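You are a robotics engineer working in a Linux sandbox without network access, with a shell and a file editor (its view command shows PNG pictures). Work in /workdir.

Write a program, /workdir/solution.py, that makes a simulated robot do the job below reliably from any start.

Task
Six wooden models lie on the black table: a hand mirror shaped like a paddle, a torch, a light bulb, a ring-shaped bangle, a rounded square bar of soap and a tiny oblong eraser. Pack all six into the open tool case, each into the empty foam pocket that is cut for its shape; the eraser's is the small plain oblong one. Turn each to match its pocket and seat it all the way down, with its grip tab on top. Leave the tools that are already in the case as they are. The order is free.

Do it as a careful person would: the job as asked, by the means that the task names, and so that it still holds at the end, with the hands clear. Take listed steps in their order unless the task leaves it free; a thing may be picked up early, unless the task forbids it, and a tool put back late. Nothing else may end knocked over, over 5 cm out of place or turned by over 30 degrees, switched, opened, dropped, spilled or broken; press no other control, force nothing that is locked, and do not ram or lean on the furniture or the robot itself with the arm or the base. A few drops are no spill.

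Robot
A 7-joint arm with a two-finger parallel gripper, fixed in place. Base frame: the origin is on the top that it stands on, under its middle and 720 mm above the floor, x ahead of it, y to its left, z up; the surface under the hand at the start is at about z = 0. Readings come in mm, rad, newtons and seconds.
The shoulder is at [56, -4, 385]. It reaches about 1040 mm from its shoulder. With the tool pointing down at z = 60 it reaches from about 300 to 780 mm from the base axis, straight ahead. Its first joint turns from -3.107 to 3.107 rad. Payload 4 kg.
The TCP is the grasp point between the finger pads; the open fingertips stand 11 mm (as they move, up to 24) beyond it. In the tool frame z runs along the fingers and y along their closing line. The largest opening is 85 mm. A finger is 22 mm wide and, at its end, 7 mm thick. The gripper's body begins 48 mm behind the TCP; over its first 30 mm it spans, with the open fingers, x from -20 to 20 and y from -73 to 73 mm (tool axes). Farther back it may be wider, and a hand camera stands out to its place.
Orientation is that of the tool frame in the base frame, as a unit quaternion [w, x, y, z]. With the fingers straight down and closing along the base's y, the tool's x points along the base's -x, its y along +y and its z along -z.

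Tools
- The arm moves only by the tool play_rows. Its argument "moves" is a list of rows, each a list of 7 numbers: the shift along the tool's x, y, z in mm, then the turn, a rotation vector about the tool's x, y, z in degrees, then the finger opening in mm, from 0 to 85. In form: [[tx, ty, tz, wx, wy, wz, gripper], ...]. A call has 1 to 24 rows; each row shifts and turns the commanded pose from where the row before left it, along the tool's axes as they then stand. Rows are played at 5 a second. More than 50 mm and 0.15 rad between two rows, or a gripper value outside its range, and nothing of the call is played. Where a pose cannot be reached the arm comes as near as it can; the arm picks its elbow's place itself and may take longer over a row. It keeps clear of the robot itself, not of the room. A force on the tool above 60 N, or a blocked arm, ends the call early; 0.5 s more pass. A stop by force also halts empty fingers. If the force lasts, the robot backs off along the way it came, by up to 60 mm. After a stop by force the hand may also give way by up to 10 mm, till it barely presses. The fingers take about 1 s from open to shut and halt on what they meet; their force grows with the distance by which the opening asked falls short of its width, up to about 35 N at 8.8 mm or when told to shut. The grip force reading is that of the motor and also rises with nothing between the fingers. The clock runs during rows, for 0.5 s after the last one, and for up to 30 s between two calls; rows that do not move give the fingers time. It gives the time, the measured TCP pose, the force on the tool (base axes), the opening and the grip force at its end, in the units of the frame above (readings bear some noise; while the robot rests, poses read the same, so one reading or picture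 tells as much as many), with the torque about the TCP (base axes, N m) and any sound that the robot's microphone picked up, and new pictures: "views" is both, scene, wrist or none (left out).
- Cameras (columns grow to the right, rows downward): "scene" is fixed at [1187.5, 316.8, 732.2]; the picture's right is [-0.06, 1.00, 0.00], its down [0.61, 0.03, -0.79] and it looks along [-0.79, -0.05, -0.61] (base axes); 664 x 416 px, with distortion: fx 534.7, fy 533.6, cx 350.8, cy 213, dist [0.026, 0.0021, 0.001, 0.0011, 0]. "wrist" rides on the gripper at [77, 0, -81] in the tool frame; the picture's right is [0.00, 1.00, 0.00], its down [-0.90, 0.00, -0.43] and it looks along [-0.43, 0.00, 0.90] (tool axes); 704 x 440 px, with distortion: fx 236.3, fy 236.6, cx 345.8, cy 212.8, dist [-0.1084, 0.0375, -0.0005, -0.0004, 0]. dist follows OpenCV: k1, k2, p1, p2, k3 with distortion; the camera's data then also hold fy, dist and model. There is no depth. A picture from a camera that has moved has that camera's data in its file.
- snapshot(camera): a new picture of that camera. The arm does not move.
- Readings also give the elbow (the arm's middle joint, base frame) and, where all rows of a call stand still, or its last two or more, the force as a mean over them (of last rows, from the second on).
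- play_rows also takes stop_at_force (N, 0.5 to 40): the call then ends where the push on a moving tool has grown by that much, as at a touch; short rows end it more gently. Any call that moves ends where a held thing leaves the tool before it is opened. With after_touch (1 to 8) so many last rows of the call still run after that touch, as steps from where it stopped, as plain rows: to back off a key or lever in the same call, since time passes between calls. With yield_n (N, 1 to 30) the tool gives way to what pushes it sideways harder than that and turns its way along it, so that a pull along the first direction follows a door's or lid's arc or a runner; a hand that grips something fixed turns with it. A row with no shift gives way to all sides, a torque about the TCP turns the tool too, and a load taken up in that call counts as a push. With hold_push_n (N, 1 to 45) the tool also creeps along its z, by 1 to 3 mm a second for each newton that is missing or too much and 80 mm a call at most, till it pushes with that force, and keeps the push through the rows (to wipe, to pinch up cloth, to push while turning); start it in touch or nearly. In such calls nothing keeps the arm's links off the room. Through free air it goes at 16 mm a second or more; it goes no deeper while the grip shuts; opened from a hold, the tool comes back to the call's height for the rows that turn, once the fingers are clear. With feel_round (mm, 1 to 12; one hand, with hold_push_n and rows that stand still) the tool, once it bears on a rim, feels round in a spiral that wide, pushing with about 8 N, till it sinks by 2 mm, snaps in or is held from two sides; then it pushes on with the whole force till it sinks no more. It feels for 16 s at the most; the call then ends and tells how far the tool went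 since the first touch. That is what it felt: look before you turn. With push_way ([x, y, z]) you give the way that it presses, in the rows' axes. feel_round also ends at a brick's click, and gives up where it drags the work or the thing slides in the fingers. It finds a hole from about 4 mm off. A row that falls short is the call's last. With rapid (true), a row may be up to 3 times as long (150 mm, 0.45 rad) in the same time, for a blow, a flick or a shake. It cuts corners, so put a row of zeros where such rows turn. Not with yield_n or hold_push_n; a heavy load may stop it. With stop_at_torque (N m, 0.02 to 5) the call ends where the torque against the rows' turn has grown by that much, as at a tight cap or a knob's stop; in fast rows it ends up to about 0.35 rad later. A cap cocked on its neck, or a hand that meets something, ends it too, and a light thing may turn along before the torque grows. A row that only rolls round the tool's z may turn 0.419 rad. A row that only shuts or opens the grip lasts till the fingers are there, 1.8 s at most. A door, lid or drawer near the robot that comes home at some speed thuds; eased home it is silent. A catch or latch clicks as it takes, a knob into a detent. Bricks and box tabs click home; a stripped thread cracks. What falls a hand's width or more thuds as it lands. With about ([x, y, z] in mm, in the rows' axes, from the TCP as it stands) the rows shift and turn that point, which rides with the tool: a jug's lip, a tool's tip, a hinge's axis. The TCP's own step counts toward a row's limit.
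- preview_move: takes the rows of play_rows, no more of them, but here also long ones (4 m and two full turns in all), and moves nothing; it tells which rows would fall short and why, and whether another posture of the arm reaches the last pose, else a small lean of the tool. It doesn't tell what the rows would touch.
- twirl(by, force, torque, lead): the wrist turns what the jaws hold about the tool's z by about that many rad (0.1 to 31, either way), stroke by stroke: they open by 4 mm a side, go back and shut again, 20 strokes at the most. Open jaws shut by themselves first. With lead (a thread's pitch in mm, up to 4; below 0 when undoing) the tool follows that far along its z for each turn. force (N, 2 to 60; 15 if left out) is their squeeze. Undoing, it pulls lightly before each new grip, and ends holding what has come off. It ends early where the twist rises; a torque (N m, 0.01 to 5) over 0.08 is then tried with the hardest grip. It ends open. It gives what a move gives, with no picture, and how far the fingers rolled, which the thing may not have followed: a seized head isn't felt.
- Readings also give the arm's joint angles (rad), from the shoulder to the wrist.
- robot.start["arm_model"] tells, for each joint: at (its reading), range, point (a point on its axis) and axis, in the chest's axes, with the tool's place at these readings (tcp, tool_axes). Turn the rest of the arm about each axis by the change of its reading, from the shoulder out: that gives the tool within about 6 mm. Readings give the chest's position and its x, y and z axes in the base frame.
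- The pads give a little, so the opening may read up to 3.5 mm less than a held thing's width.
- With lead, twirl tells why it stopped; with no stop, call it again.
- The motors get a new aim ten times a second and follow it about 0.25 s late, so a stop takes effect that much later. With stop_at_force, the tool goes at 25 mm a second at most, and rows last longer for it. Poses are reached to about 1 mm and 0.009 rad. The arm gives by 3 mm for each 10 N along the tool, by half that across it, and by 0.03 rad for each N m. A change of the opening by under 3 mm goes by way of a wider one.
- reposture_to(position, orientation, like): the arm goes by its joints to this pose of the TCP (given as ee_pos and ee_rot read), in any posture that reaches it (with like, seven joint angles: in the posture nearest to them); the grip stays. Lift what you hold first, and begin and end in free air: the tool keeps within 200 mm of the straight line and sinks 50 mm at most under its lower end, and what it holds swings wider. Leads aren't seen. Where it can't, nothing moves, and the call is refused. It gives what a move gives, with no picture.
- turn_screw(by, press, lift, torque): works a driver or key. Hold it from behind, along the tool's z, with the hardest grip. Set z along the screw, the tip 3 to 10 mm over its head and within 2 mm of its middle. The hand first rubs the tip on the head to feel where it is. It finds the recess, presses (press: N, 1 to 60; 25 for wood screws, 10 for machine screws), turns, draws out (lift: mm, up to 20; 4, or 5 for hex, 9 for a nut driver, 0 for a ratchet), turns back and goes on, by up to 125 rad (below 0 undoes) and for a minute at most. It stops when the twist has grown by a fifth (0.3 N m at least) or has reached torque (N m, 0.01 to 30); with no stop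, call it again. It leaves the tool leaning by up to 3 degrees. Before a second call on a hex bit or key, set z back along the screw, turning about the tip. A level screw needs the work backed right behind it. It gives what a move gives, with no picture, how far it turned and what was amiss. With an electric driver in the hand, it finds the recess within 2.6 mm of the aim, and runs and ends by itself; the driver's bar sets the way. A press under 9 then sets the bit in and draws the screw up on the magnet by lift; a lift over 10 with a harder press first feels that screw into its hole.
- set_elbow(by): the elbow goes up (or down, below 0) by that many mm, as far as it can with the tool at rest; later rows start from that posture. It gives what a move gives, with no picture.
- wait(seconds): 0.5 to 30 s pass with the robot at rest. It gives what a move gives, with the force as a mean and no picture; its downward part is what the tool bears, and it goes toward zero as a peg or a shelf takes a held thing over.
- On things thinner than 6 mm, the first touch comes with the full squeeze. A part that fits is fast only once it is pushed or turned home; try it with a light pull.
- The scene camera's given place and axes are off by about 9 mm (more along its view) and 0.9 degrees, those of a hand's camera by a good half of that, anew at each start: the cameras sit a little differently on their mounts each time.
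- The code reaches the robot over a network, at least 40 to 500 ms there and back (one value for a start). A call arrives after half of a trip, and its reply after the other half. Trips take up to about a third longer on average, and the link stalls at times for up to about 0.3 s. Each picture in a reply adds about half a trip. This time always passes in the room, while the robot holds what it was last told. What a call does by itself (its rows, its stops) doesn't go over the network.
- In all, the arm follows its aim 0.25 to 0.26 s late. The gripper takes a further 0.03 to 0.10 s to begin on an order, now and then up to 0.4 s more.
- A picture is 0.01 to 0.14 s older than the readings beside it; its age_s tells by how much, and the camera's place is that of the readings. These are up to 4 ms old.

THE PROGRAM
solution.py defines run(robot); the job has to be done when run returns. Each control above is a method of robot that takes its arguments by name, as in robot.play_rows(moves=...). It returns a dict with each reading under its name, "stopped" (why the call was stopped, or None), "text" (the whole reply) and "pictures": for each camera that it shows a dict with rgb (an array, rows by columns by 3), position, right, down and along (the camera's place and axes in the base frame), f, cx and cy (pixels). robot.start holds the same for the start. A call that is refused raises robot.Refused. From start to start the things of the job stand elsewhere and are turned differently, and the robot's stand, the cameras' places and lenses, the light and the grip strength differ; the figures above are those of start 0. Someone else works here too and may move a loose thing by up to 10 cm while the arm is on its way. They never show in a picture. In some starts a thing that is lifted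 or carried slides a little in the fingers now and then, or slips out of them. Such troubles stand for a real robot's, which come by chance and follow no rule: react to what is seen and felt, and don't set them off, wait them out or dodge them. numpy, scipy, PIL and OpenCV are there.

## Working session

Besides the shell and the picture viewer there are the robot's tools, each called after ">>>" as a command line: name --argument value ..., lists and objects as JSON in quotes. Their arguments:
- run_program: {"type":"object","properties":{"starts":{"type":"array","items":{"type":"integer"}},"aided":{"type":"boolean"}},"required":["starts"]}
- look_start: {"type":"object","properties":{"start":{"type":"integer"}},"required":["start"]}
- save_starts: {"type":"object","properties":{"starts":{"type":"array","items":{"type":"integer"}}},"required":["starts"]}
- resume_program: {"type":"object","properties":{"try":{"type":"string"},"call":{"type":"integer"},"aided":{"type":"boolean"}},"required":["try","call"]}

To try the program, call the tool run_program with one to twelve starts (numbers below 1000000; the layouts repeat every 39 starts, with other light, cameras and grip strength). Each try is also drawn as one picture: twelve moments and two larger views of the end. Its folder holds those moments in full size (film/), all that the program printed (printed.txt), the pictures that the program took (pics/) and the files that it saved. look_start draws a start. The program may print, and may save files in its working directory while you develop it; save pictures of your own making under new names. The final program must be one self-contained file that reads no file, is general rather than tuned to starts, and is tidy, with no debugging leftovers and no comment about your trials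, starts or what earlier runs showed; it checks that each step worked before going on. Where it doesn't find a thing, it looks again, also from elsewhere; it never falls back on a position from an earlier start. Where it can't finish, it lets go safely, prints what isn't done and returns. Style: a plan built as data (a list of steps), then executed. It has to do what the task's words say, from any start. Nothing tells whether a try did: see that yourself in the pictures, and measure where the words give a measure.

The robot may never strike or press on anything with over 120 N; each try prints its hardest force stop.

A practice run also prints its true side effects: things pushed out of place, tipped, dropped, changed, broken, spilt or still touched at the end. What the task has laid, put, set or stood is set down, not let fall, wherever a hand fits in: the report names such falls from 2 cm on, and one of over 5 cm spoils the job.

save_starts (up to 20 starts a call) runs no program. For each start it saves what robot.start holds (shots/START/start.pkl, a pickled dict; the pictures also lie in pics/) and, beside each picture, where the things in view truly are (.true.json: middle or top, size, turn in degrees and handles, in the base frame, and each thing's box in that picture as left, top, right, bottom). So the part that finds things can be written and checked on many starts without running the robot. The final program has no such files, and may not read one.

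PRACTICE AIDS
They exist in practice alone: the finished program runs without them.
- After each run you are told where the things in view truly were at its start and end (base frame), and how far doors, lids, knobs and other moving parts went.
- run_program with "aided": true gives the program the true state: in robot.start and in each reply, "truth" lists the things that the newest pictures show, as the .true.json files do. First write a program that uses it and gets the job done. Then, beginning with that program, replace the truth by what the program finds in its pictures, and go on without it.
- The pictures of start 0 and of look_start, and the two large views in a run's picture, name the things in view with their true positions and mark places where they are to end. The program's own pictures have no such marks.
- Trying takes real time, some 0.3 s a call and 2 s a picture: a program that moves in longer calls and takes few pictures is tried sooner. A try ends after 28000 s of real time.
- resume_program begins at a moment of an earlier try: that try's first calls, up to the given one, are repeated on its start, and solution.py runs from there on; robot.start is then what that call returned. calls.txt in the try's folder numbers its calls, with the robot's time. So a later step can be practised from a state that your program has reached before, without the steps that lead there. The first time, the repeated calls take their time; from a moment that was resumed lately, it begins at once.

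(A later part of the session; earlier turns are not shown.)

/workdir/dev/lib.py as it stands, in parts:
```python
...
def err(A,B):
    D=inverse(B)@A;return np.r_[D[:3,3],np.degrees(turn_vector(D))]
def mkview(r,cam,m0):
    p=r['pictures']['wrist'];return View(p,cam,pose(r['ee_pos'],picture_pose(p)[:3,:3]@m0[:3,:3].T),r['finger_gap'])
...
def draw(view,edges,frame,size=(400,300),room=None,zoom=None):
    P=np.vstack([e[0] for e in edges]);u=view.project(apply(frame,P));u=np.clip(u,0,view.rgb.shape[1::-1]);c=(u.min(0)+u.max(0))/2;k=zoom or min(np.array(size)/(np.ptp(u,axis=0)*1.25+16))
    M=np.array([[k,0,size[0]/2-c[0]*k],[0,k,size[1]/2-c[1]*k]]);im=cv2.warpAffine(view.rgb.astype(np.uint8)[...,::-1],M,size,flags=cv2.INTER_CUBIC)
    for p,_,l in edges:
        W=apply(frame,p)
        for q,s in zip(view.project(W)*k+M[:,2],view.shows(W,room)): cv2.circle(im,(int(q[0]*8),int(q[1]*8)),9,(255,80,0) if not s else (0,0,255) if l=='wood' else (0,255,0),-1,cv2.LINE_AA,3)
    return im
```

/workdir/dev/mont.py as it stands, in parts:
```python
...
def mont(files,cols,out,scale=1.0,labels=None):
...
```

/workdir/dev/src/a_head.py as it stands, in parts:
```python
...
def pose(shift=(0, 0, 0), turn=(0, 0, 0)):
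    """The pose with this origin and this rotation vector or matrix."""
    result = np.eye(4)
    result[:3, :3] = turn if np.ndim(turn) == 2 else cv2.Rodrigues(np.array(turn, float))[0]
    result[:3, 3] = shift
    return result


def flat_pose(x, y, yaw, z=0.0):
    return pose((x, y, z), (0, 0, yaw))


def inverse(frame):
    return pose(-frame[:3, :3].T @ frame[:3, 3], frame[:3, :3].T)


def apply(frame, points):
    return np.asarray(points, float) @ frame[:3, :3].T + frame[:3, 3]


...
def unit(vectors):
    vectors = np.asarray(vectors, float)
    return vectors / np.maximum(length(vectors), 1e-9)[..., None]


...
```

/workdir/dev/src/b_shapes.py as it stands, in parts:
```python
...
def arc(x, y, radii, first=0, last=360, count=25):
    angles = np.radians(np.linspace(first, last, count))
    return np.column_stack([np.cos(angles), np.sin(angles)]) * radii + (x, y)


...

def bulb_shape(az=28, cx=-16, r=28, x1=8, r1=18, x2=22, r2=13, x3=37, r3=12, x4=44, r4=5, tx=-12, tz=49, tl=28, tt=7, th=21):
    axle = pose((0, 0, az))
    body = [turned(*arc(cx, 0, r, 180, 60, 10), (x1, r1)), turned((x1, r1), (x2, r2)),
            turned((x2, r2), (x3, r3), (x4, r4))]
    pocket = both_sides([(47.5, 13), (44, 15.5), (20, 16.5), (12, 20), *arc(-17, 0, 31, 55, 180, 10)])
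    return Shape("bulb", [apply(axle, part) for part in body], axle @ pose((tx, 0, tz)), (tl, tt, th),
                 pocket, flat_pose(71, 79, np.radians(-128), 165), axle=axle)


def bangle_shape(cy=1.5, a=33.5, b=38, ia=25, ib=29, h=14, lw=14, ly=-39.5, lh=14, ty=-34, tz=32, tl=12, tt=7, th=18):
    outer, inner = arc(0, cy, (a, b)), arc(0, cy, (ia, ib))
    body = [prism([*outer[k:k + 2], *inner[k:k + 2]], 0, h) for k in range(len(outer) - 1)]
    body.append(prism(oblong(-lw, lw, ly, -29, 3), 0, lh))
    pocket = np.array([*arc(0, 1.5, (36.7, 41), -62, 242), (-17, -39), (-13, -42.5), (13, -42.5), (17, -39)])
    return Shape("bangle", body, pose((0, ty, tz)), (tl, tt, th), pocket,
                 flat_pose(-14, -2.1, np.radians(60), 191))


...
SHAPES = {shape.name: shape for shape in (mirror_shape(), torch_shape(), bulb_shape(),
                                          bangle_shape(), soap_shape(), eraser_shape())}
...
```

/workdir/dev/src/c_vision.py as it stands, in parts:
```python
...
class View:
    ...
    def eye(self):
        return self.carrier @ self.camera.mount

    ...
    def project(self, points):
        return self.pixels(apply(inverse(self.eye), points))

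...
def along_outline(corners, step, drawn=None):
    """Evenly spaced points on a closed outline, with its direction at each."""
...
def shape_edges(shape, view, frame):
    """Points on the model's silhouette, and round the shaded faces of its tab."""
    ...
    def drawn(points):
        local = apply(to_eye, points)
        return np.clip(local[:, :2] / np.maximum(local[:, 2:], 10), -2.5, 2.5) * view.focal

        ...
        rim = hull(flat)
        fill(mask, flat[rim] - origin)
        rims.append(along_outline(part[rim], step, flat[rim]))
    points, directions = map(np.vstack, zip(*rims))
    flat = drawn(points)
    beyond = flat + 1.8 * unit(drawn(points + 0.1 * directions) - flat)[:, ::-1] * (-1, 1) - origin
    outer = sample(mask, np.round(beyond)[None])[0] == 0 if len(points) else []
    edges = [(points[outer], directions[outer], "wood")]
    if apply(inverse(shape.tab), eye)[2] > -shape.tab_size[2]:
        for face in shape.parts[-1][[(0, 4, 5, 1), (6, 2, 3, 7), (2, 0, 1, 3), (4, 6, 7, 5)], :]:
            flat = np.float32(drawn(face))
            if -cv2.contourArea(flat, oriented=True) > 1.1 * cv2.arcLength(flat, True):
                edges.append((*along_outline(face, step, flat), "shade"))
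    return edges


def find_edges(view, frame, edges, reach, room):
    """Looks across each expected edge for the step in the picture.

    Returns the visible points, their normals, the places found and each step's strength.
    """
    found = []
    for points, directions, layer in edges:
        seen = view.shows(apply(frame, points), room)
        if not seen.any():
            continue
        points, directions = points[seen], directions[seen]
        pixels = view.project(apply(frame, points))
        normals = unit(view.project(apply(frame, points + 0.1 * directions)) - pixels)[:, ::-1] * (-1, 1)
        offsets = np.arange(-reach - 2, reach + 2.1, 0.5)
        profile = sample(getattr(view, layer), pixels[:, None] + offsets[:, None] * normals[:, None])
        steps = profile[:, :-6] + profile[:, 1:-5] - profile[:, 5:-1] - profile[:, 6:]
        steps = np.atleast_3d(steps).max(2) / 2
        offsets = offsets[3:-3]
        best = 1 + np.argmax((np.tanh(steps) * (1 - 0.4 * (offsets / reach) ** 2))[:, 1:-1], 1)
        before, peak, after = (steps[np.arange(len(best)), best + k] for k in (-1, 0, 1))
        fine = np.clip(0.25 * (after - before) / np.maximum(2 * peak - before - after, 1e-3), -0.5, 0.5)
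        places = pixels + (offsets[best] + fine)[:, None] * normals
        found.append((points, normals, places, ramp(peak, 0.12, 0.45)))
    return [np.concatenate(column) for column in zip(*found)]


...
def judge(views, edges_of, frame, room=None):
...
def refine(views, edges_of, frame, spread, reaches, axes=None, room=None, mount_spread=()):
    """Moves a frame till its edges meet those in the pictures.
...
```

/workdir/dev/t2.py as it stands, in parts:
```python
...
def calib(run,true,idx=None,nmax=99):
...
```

View /workdir/dev/m1.png

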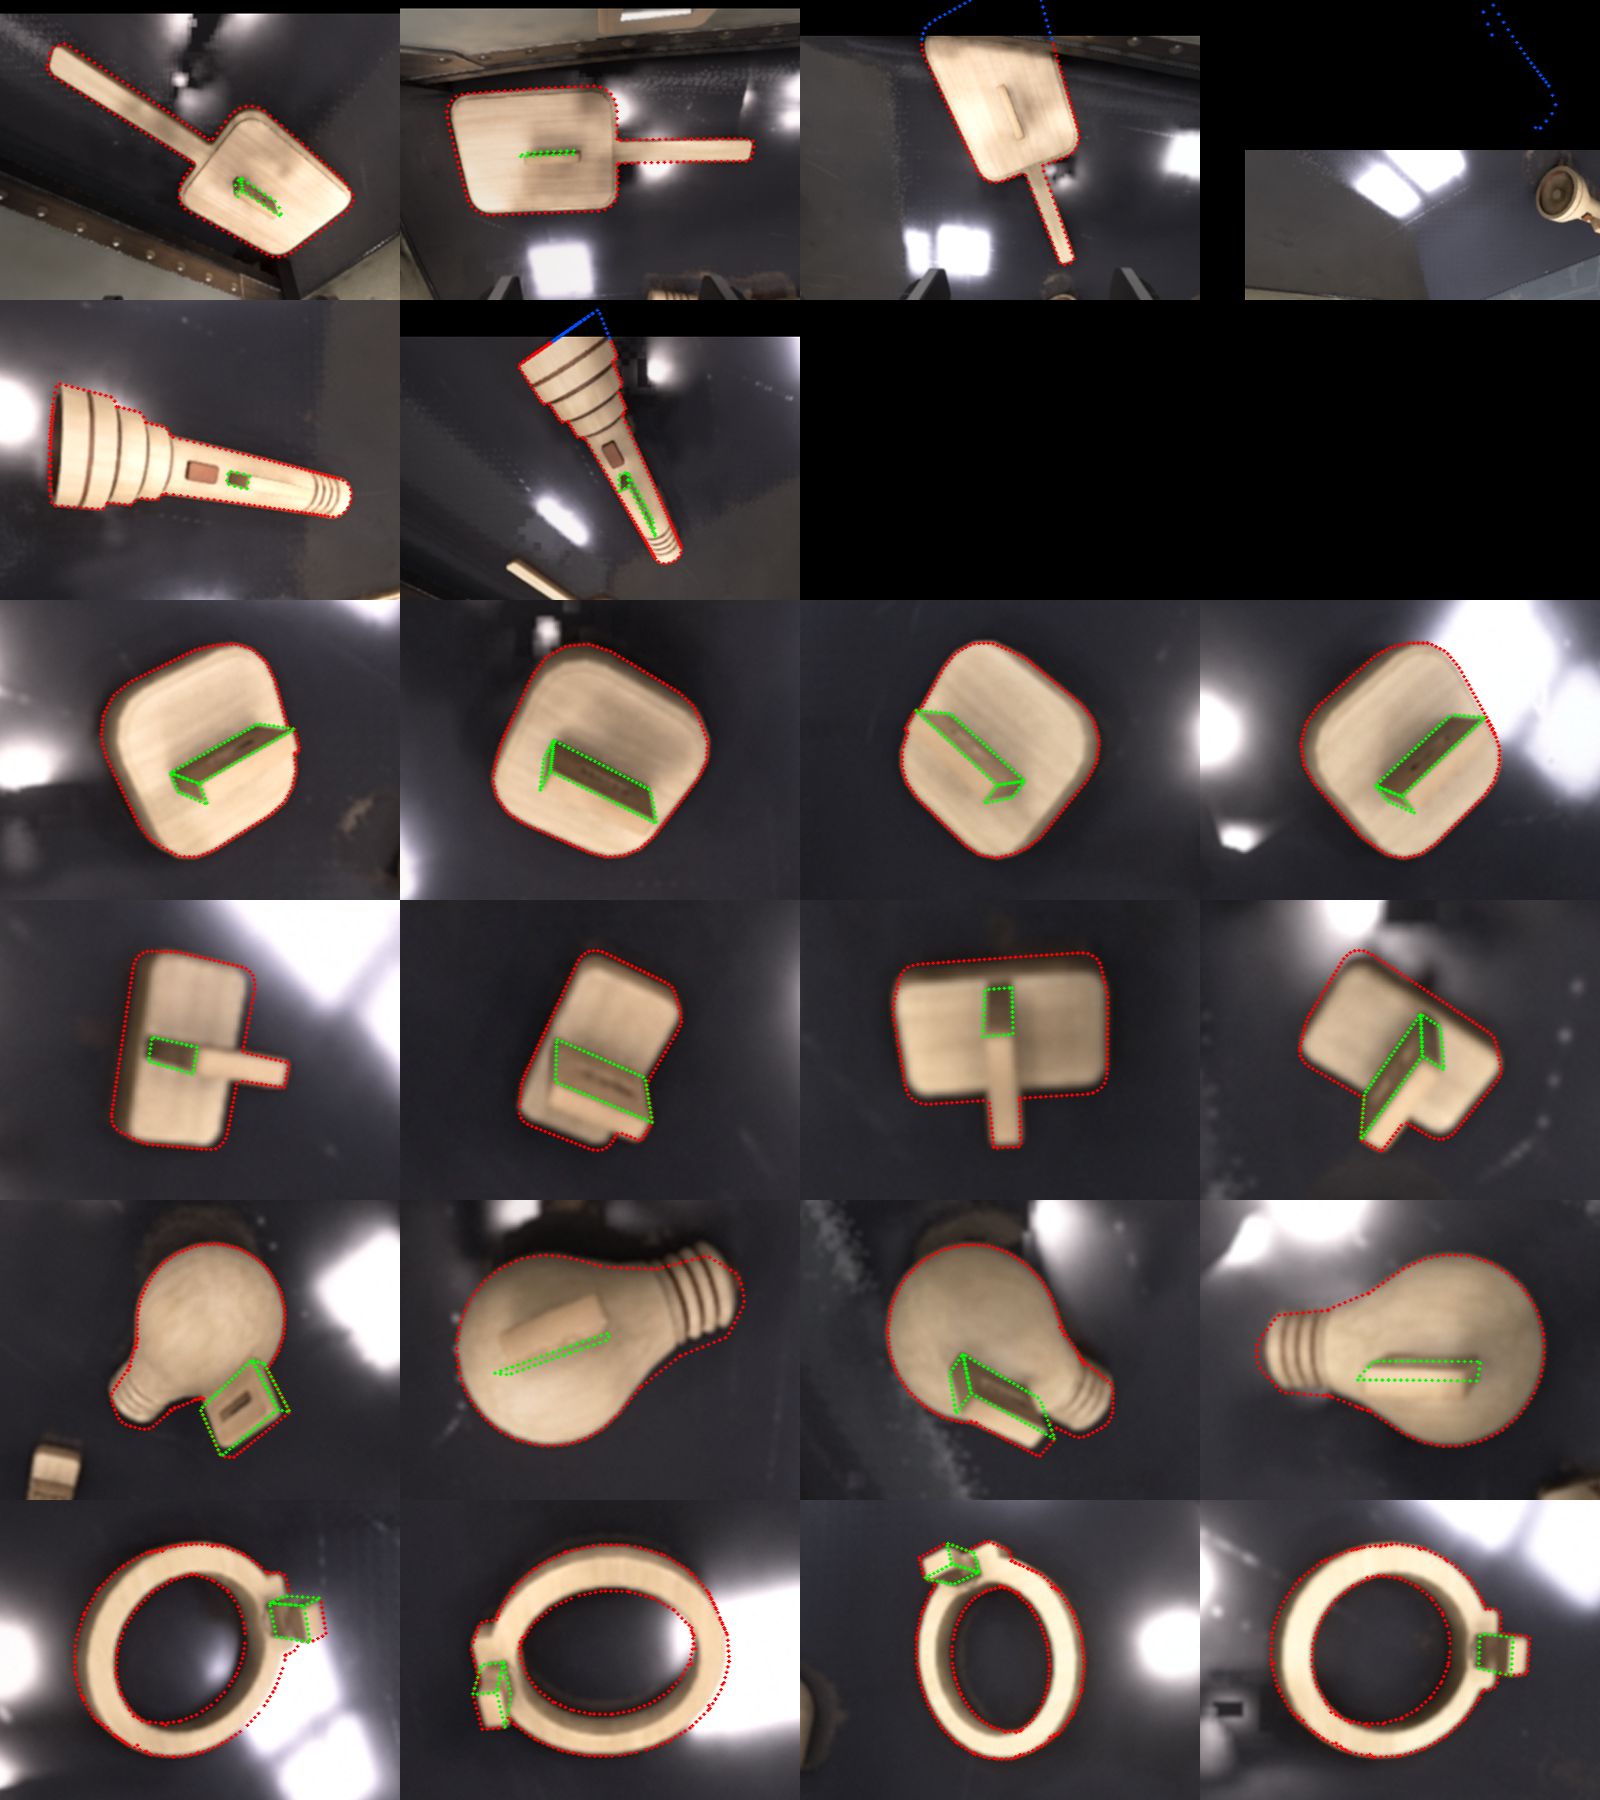

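```bash
cd /workdir/dev; python - <<'E'
s=open('src/c_vision.py').read()
a=s.index("    if apply(inverse(shape.tab), eye)[2]");b=s.index("def find_edges")
s=s[:a]+'''    foot, top = shape.parts[-1][[(0, 4, 6, 2) * 2, (1, 5, 7, 3) * 2], :]
    faces = [np.float32(drawn([foot[k], foot[k + 1], top[k + 1], top[k]])) for k in range(4)]
    facing = [-cv2.contourArea(face, oriented=True) > 1.1 * cv2.arcLength(face, True) for face in faces]
    if any(facing) and apply(inverse(shape.tab), eye)[2] > -shape.tab_size[2]:
        first = next(k for k in range(4) if facing[k] and not facing[k - 1])
        run = slice(first, first + sum(facing) + 1)
        rim = np.vstack([foot[run], top[run][::-1]])
        edges.append((*along_outline(rim, step, drawn(rim)), "shade"))
    return edges


'''+s[b:]
open('src/c_vision.py','w').write(s)
s=open('src/b_shapes.py').read()
s=s.replace("def bulb_shape(az=28, cx=-16, r=28, x1=8, r1=18, x2=22, r2=13, x3=37, r3=12, x4=44, r4=5, tx=-12, tz=49, tl=28, tt=7, th=21):\n    axle = pose((0, 0, az))",
"def bulb_shape(az=28, cx=-16, ap=.27, r=28, x1=24, r1=18, x2=38, r2=13, x3=55, r3=12, x4=61, r4=5, tx=-8, tz=77, tp=0, tl=28, tt=7, th=21):\n    axle = pose((cx, 0, az), (0, ap, 0))")
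s=s.replace("arc(cx, 0, r, 180","arc(0, 0, r, 180").replace('for part in body], axle @ pose((tx, 0, tz))','for part in body], pose((tx, 0, tz), (0, tp, 0))')
s=s.replace("def bangle_shape(cy=1.5,","def bangle_shape(cx=0, cy=1.5,").replace("arc(0, cy, (a, b)), arc(0, cy, (ia, ib))","arc(cx, cy, (a, b)), arc(cx, cy, (ia, ib))")
open('src/b_shapes.py','w').write(s)
E
cat > shapefit.py <<'E'
from t2 import *
from scipy.spatial import cKDTree
import sys
def normals(v,F,p,d):
    u=v.project(apply(F,p));return u,unit(v.project(apply(F,p+.1*d))-u)[:,::-1]*(-1,1)
def fitshape(k,sets,fixed=(),its=8):
    fn=globals()[k+'_shape'];sig=inspect.signature(fn).parameters;names=list(sig);x0=np.array([sig[n].default for n in names],float)
    sc=np.array([1e-4 if n in fixed else .05 if n in('ap','tp') else 2. for n in names]);x=np.zeros(len(names)+6*len(sets));n=len(names)
    def build(x): return fn(*(x0+x[:n]*sc)),[ax@pose(*(x[n+6*i:n+6+6*i]*sp).reshape(2,3))@inverse(ax)@F for i,(V,F,sp,ax) in enumerate(sets)]
    for it in range(its):
        sh,Fs=build(x);M=[]
        for i,(V,*_) in enumerate(sets):
            for v in V:
                for j,e in enumerate(shape_edges(sh,v,Fs[i])):
                    f=find_edges(v,Fs[i],[e],5 if it<3 else 3,None)
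                    if f: M.append((i,v,j,v.project(apply(Fs[i],f[0])),f[1],f[2],f[3]))
        def res(x):
            sh,Fs=build(x);out=[];cache={}
            for i,v,j,u0,n0,pl,w in M:
                E=cache.get(id(v)) or cache.setdefault(id(v),shape_edges(sh,v,Fs[i]))
                if j>=len(E): out.append(np.full(len(w),np.nan));continue
                u,nn=normals(v,Fs[i],*E[j][:2]);d,idx=cKDTree(np.c_[u,30*nn]).query(np.c_[u0,30*n0])
                out.append(np.where((nn[idx]*n0).sum(1)>.9,((u[idx]-pl)*n0).sum(1),np.nan))
            return np.concatenate(out)
        r=res(x);J=np.column_stack([(res(x+.1*e)-r)/.1 for e in np.eye(len(x))]);J=np.nan_to_num(J);J[np.abs(J)>25]=0
        w=np.concatenate([m[-1] for m in M])/(1+(r/(2 if it<3 else 1))**2)*.5
        x=x-np.linalg.solve((J.T*w)@J+np.eye(len(x)),(J.T*w)@r+x)
    sh,Fs=build(x)
    print(k,', '.join(f'{a}={round(b,3 if a in ("ap","tp") else 1)}' for a,b in zip(names,x0+x[:n]*sc)))
    for (V,F,*_),G in zip(sets,Fs): print('   ',err(G,F),round(judge(V,lambda v,F:shape_edges(sh,v,F),G).score,2))
    return sh,Fs
if __name__=='__main__':
  D=[calib('004_start3',flat_pose(500,-150,0)),calib('004_start27',flat_pose(500,-50,0),None,20)];ims=[]
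  for n,k in (('wooden hand mirror','mirror'),('wooden torch','torch'),('wooden soap bar','soap'),('wooden eraser','eraser'),('wooden light bulb','bulb'),('wooden bangle','bangle')):
    sh=SHAPES[k];sets=[]
    for di,(L,cam,m,_,_) in enumerate(D):
        R=[r for t,r in L if t==n and not r['stopped']]
        if not R: continue
        T={y['name']:y for y in R[0]['truth']}[n];O=flat_pose(*T['centre'][:2],np.radians(T['yaw']+90*(k=='eraser')))
        V=[mkview(r,cam,m) for r in R];ax=O@sh.axle if sh.axle is not None else O;sp=np.array([.2,.5,.1,.001,.001,.01])
        if k=='bulb' and di==0:
            O=ax@pose((0,-5,0),(-.6,0,0))@inverse(sh.axle);sp=np.array([3,3,3,.1,.1,.1]);O=refine(V,lambda v,F:shape_edges(sh,v,F),O,sp,(8,6,4,3,2),axes=ax).frame
        sets.append((V,O,sp,ax))
    sh,Fs=fitshape(k,sets)
    if k in('bulb',):
      for (V,*_),F in zip(sets,Fs): ims+=[draw(v,shape_edges(sh,v,F),F) for v in V[1:5]]
  mont(ims,4,'m1.png')
E
time python shapefit.py
```

```text
004_start3 None [-0.57 -0.24 -0.73 -0.1   0.09 -0.05] [-4.44  0.82  0.71 -0.36  0.17  0.16] 0.89 1.08
004_start27 None [-0.23  0.2  -0.91 -0.01  0.04 -0.03] [ 0.48  1.61  9.27  0.55 -0.52  0.22] 0.87 1.047
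mirror a=-9.9, b=128.6, w=51.9, r=18.5, h=12.4, e=-129.7, hw=8.7, hh=11.9, tx=43.3, tz=35.6, tl=44.1, tt=7.0, th=20.2
    [ 0.08 -0.35  0.01 -0.01  0.02 -0.09] 0.92
    [-0.11  0.26  0.01 -0.   -0.   -0.39] 0.82
torch az=22.7, ap=0.065, e=-97.6, r0=15.5, x1=50.1, r1=19.2, x2=63.7, r2=22.9, x3=77.5, r3=26.5, x4=98.8, tx=-11.1, tz=33.8, tl=49.6, tt=6.9, th=19.8
    [-0.18  0.66 -0.02  0.04 -0.   -0.33] 0.89
soap w=30.9, r=17.0, h=21.6, c=3.8, cz=5.8, tz=38.5, tl=35.2, tt=6.8, th=20.5
    [ 0.18  0.17  0.08  0.01  0.01 -0.11] 0.93
    [-0.18 -0.14 -0.1  -0.    0.    0.4 ] 0.91
eraser a=11.9, b=20.0, r=4.6, h=8.7, tz=30.9, tl=22.1, tt=5.3, th=21.1
    [-0.23 -0.12  0.12 -0.02 -0.01  0.09] 0.88
    [0.12 0.12 0.11 0.   0.   0.27] 0.87
bulb az=27.9, cx=-16.4, ap=0.266, r=28.0, x1=25.1, r1=17.5, x2=37.6, r2=12.8, x3=55.2, r3=12.4, x4=61.7, r4=4.0, tx=-4.3, tz=72.5, tp=0.231, tl=26.1, tt=9.1, th=20.1
    [ 0.78 -1.27  0.24 -3.06 -1.31  0.32] 0.74
    [ 0.03 -0.95 -0.02 -0.19  0.01 -0.5 ] 0.85
bangle cx=0.8, cy=1.7, a=34.0, b=38.4, ia=25.5, ib=29.1, h=12.4, lw=14.1, ly=-39.2, lh=12.5, ty=-32.5, tz=31.2, tl=11.5, tt=7.3, th=18.4
    [ 0.22 -0.33  0.32  0.02  0.    0.9 ] 0.86
    [ 0.33 -0.04  0.27 -0.01  0.    1.55] 0.86
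real	0m26.210s
user	0m27.979s
sys	0m0.791s
```

View /workdir/dev/m1.png

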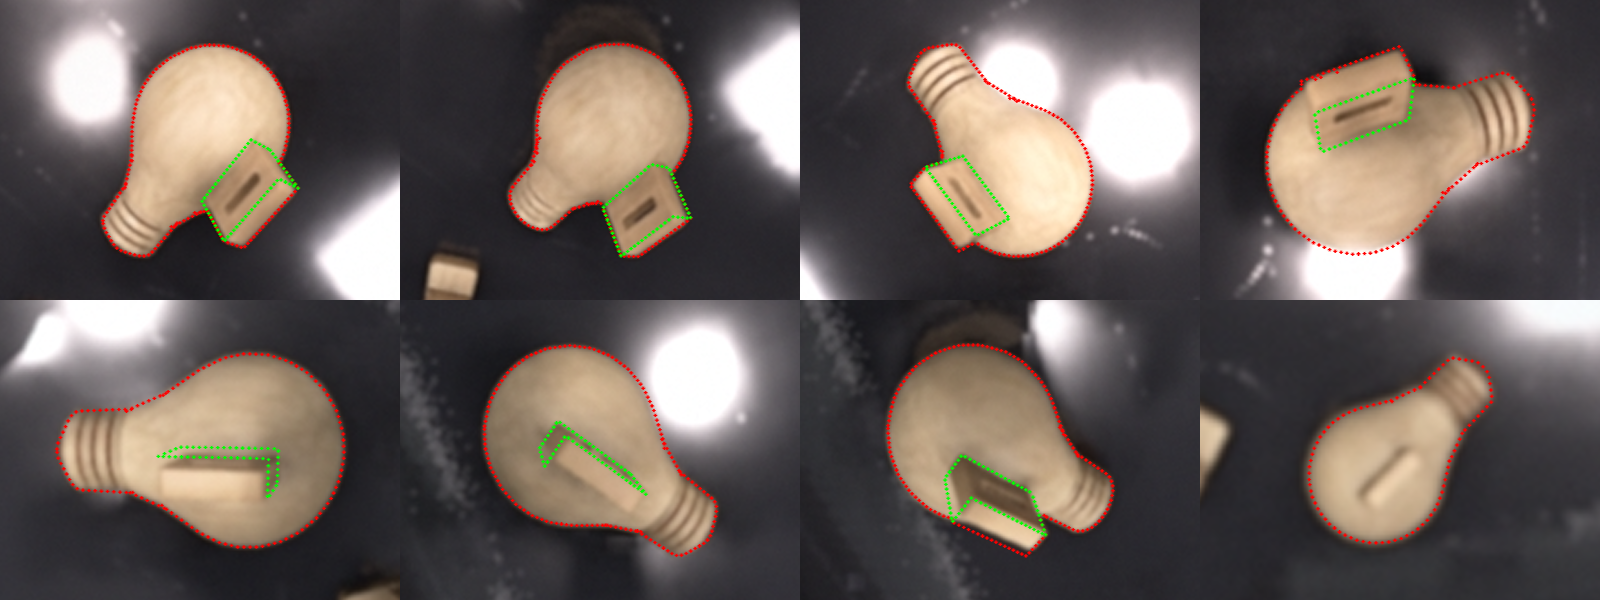

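```bash
cd /workdir; ls; ls dev dev/src runs; wc -l dev/src/*; cat dev/src/a_head.py dev/src/b_shapes.py
```

```text
dev
pics
runs
shots
solution.py
start0
dev:
ba.py
ba_004_start27.pkl
ba_004_start3.pkl
chk.py
env.py
env2.py
exp2.py
explib.py
ld.py
lib.py
m1.png
m2.png
mont.py
objv.py
ortho.png
ortho.py
shapefit.py
src
t1.py
t2.py
tab.py

dev/src:
a_head.py
b_shapes.py
c_vision.py
d_arm.py

runs:
003_start19
004_start27
004_start3
004_start6
   83 dev/src/a_head.py
  124 dev/src/b_shapes.py
  285 dev/src/c_vision.py
  159 dev/src/d_arm.py
  651 total
"""Pack six wooden models into the foam pockets of a tool case.

Lengths are in mm and angles in rad. A pose is a 4 x 4 matrix. The case's frame has its origin
on the table below the foam, x along the hinge and y from the lid towards the latches.
"""
import itertools
from dataclasses import dataclass, field

import cv2
import numpy as np
from scipy.spatial.transform import Rotation


# ---------------------------------------------------------------------------------- geometry

def pose(shift=(0, 0, 0), turn=(0, 0, 0)):
    """The pose with this origin and this rotation vector or matrix."""
    result = np.eye(4)
    result[:3, :3] = turn if np.ndim(turn) == 2 else cv2.Rodrigues(np.array(turn, float))[0]
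    result[:3, 3] = shift
    return result


def flat_pose(x, y, yaw, z=0.0):
    return pose((x, y, z), (0, 0, yaw))


def inverse(frame):
    return pose(-frame[:3, :3].T @ frame[:3, 3], frame[:3, :3].T)


def apply(frame, points):
    return np.asarray(points, float) @ frame[:3, :3].T + frame[:3, 3]


def shifted(frame, shift):
    return pose(shift) @ frame


def raised(frame, height):
    return shifted(frame, (0, 0, height))


def turn_vector(matrix):
    return Rotation.from_matrix(matrix[..., :3, :3]).as_rotvec()


def yaw_of(frame):
    return np.arctan2(frame[1, 0], frame[0, 0])


def tilt_of(frame):
    return np.arccos(np.clip(frame[2, 2], -1, 1))


def length(vectors):
    return np.linalg.norm(vectors, axis=-1)


def unit(vectors):
    vectors = np.asarray(vectors, float)
    return vectors / np.maximum(length(vectors), 1e-9)[..., None]


def difference(a, b):
    """Distance and angle between two poses."""
    return length(a[:3, 3] - b[:3, 3]), length(turn_vector(inverse(a) @ b))


def box_distance(points, low, high):
    """Signed distance from an axis-aligned box."""
    outside = np.maximum(np.asarray(low) - points, points - np.asarray(high))
    return length(np.maximum(outside, 0)) + np.minimum(outside.max(-1), 0)


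def rod_distance(points, a, b, radius):
    a, along = np.asarray(a, float), np.subtract(b, a)
    share = np.clip((points - a) @ along / (along @ along), 0, 1)
    return length(points - a - share[..., None] * along) - radius


TOOL_DOWN = pose(turn=(0, np.pi, 0))


# ------------------------------------------------------------- shapes of the models and foam

def arc(x, y, radii, first=0, last=360, count=25):
    angles = np.radians(np.linspace(first, last, count))
    return np.column_stack([np.cos(angles), np.sin(angles)]) * radii + (x, y)


def oblong(x0, x1, y0, y1, radius):
    """A rectangle with round corners, anticlockwise."""
    x0, x1, y0, y1 = x0 + radius, x1 - radius, y0 + radius, y1 - radius
    corners = [(x1, y1), (x0, y1), (x0, y0), (x1, y0)]
    return np.vstack([arc(x, y, radius, 90 * k, 90 * k + 90, 5) for k, (x, y) in enumerate(corners)])


def both_sides(half):
    """An outline from its half with positive y, listed towards negative x."""
    half = np.array(half, float)
    return np.vstack([half, half[::-1] * (1, -1)])


def prism(outline, *heights):
    return np.array([(x, y, z) for z in heights for x, y in outline], float)


def block(low, high):
    return np.array(list(itertools.product(*zip(low, high))), float)


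def turned(*profile):
    """A solid round the x axis, from pairs of x and radius."""
    return np.array([(x, y, z) for x, radius in profile for y, z in arc(0, 0, radius)[:-1]])


@dataclass(eq=False)
class Shape:
    """A model, standing on z = 0 with its tab up and along x."""
    name: str
    body: list                  # convex parts, as their corners
    tab: np.ndarray             # pose of the middle of the tab's top
    tab_size: tuple             # length, thickness, height
    pocket: np.ndarray          # outline of its pocket
    seat: np.ndarray            # its pose in the case when packed
    symmetry: int = 1           # in how many turns it fits the pocket
    axle: np.ndarray = None     # frame whose x is the axis on which it can roll
    parts: list = field(init=False)
    corners: np.ndarray = field(init=False)

    def __post_init__(self):
        long, thick, high = self.tab_size
        tab = apply(self.tab, block((-long / 2, -thick / 2, -high), (long / 2, thick / 2, 0)))
        self.parts = [*self.body, tab]
        self.corners = np.vstack(self.parts)


def mirror_shape(a=-10, b=130, w=52, r=18, h=15, e=-130, hw=9, hh=14, tx=46, tz=36, tl=44, tt=7, th=20):
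    body = [prism(oblong(a, b, -w, w, r), 0, h), prism(oblong(e, 0, -hw, hw, 4), 0, hh)]
    pocket = both_sides([*arc(112, 34, 21, 0, 90, 6), *arc(8, 34, 21, 90, 180, 6), (-13, 12),
                         *arc(-125, 4, 8, 90, 180, 4)])
    return Shape("mirror", body, pose((tx, 0, tz)), (tl, tt, th), pocket, flat_pose(-6, -96.8, 0, 189))


def torch_shape(az=21, ap=.062, e=-99, r0=15, x1=49, r1=19, x2=63, r2=23, x3=77, r3=26.5, x4=99, tx=-12, tz=35, tl=52, tt=7, th=20):
    axle = pose((0, 0, az), (0, -ap, 0))
    body = [apply(axle, turned((x, radius), (x4, radius)))
            for x, radius in ((e, r0), (x1, r1), (x2, r2), (x3, r3))]
    pocket = both_sides([(102, 29.4), (73, 29.4), (43, 19.8), (-102, 19.8)])
    return Shape("torch", body, axle @ pose((tx, 0, tz)), (tl, tt, th), pocket,
                 flat_pose(142, 155.6, np.pi, 173), axle=axle)


def bulb_shape(az=28, cx=-16, ap=.27, r=28, x1=24, r1=18, x2=38, r2=13, x3=55, r3=12, x4=61, r4=5, tx=-8, tz=77, tp=0, tl=28, tt=7, th=21):
    axle = pose((cx, 0, az), (0, ap, 0))
    body = [turned(*arc(0, 0, r, 180, 60, 10), (x1, r1)), turned((x1, r1), (x2, r2)),
            turned((x2, r2), (x3, r3), (x4, r4))]
    pocket = both_sides([(47.5, 13), (44, 15.5), (20, 16.5), (12, 20), *arc(-17, 0, 31, 55, 180, 10)])
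    return Shape("bulb", [apply(axle, part) for part in body], pose((tx, 0, tz), (0, tp, 0)), (tl, tt, th),
                 pocket, flat_pose(71, 79, np.radians(-128), 165), axle=axle)


def bangle_shape(cx=0, cy=1.5, a=33.5, b=38, ia=25, ib=29, h=14, lw=14, ly=-39.5, lh=14, ty=-34, tz=32, tl=12, tt=7, th=18):
    outer, inner = arc(cx, cy, (a, b)), arc(cx, cy, (ia, ib))
    body = [prism([*outer[k:k + 2], *inner[k:k + 2]], 0, h) for k in range(len(outer) - 1)]
    body.append(prism(oblong(-lw, lw, ly, -29, 3), 0, lh))
    pocket = np.array([*arc(0, 1.5, (36.7, 41), -62, 242), (-17, -39), (-13, -42.5), (13, -42.5), (17, -39)])
    return Shape("bangle", body, pose((0, ty, tz)), (tl, tt, th), pocket,
                 flat_pose(-14, -2.1, np.radians(60), 191))


def soap_shape(w=31, r=18, h=19, c=2, cz=3, tz=39, tl=36, tt=7, th=20):
    body = [np.vstack([prism(oblong(-w, w, -w, w, r), cz, h - cz),
                       prism(oblong(c - w, w - c, c - w, w - c, r - c), 0, h)])]
    return Shape("soap", body, pose((0, 0, tz)), (tl, tt, th), oblong(-34, 34, -34, 34, 21),
                 flat_pose(80, -0.9, 0, 185), symmetry=4)


def eraser_shape(a=12, b=20, r=4, h=12, tz=31, tl=22, tt=5, th=19):
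    return Shape("eraser", [prism(oblong(-a, a, -b, b, r), 0, h)], pose((0, 0, tz)), (tl, tt, th),
                 oblong(-20, 20, -31.7, 31.7, 8), flat_pose(-96, -46.9, 0, 193), symmetry=2)


SHAPES = {shape.name: shape for shape in (mirror_shape(), torch_shape(), bulb_shape(),
                                          bangle_shape(), soap_shape(), eraser_shape())}
FOAM_TOP = 209
FOAM = oblong(-314.5, 340.5, -221, 254, 1)
OTHER_POCKETS = [
    oblong(-235, -137.3, -137.6, -120.1, 4),
    oblong(-118.8, -40.4, -136.2, -120.5, 4),
    np.array([(-194.4, -5.6), (-64.8, -5.6), (-64.8, 37.4), (-96, 37.4), (-96, 54.6), (-163.2, 54.6),
              (-163.2, 37.4), (-194.4, 37.4)]),
    np.array([*arc(146.2, 105.3, 23.2, -57, 237, 15), *arc(146.2, -35, 24.5, 121, 243, 8), (140.5, -53),
              (140.5, -32), (151.9, -32), (151.9, -53), *arc(146.2, -35, 24.5, -63, 59, 8)]),
]
PACKED_TOOLS = [
    oblong(-241, -146, -74, -12, 5),
    oblong(-117, -15, 135, 175, 1),
    np.array([(-228, 148), (-117, 142), (-117, 168), (-228, 162)]),
    np.array([*arc(-211, 80.5, 32.5, 30, 330, 15), *arc(-12, 82.5, 34, 208, 335, 8), (-18, 69), (-26, 82.5),
              (-18, 96), *arc(-12, 82.5, 34, 25, 152, 8)]),
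    np.array([(186.5, 116), (186.5, -85), (177, -105), (144, -103), (149, -121), (171, -133), (203, -138),
              (251, -136), (251, -101), (212, -107), (212, 116)]),
    np.array([(237, 100), (237, -40), (246, -66), (257, -40), (257, 100)]),
]
```

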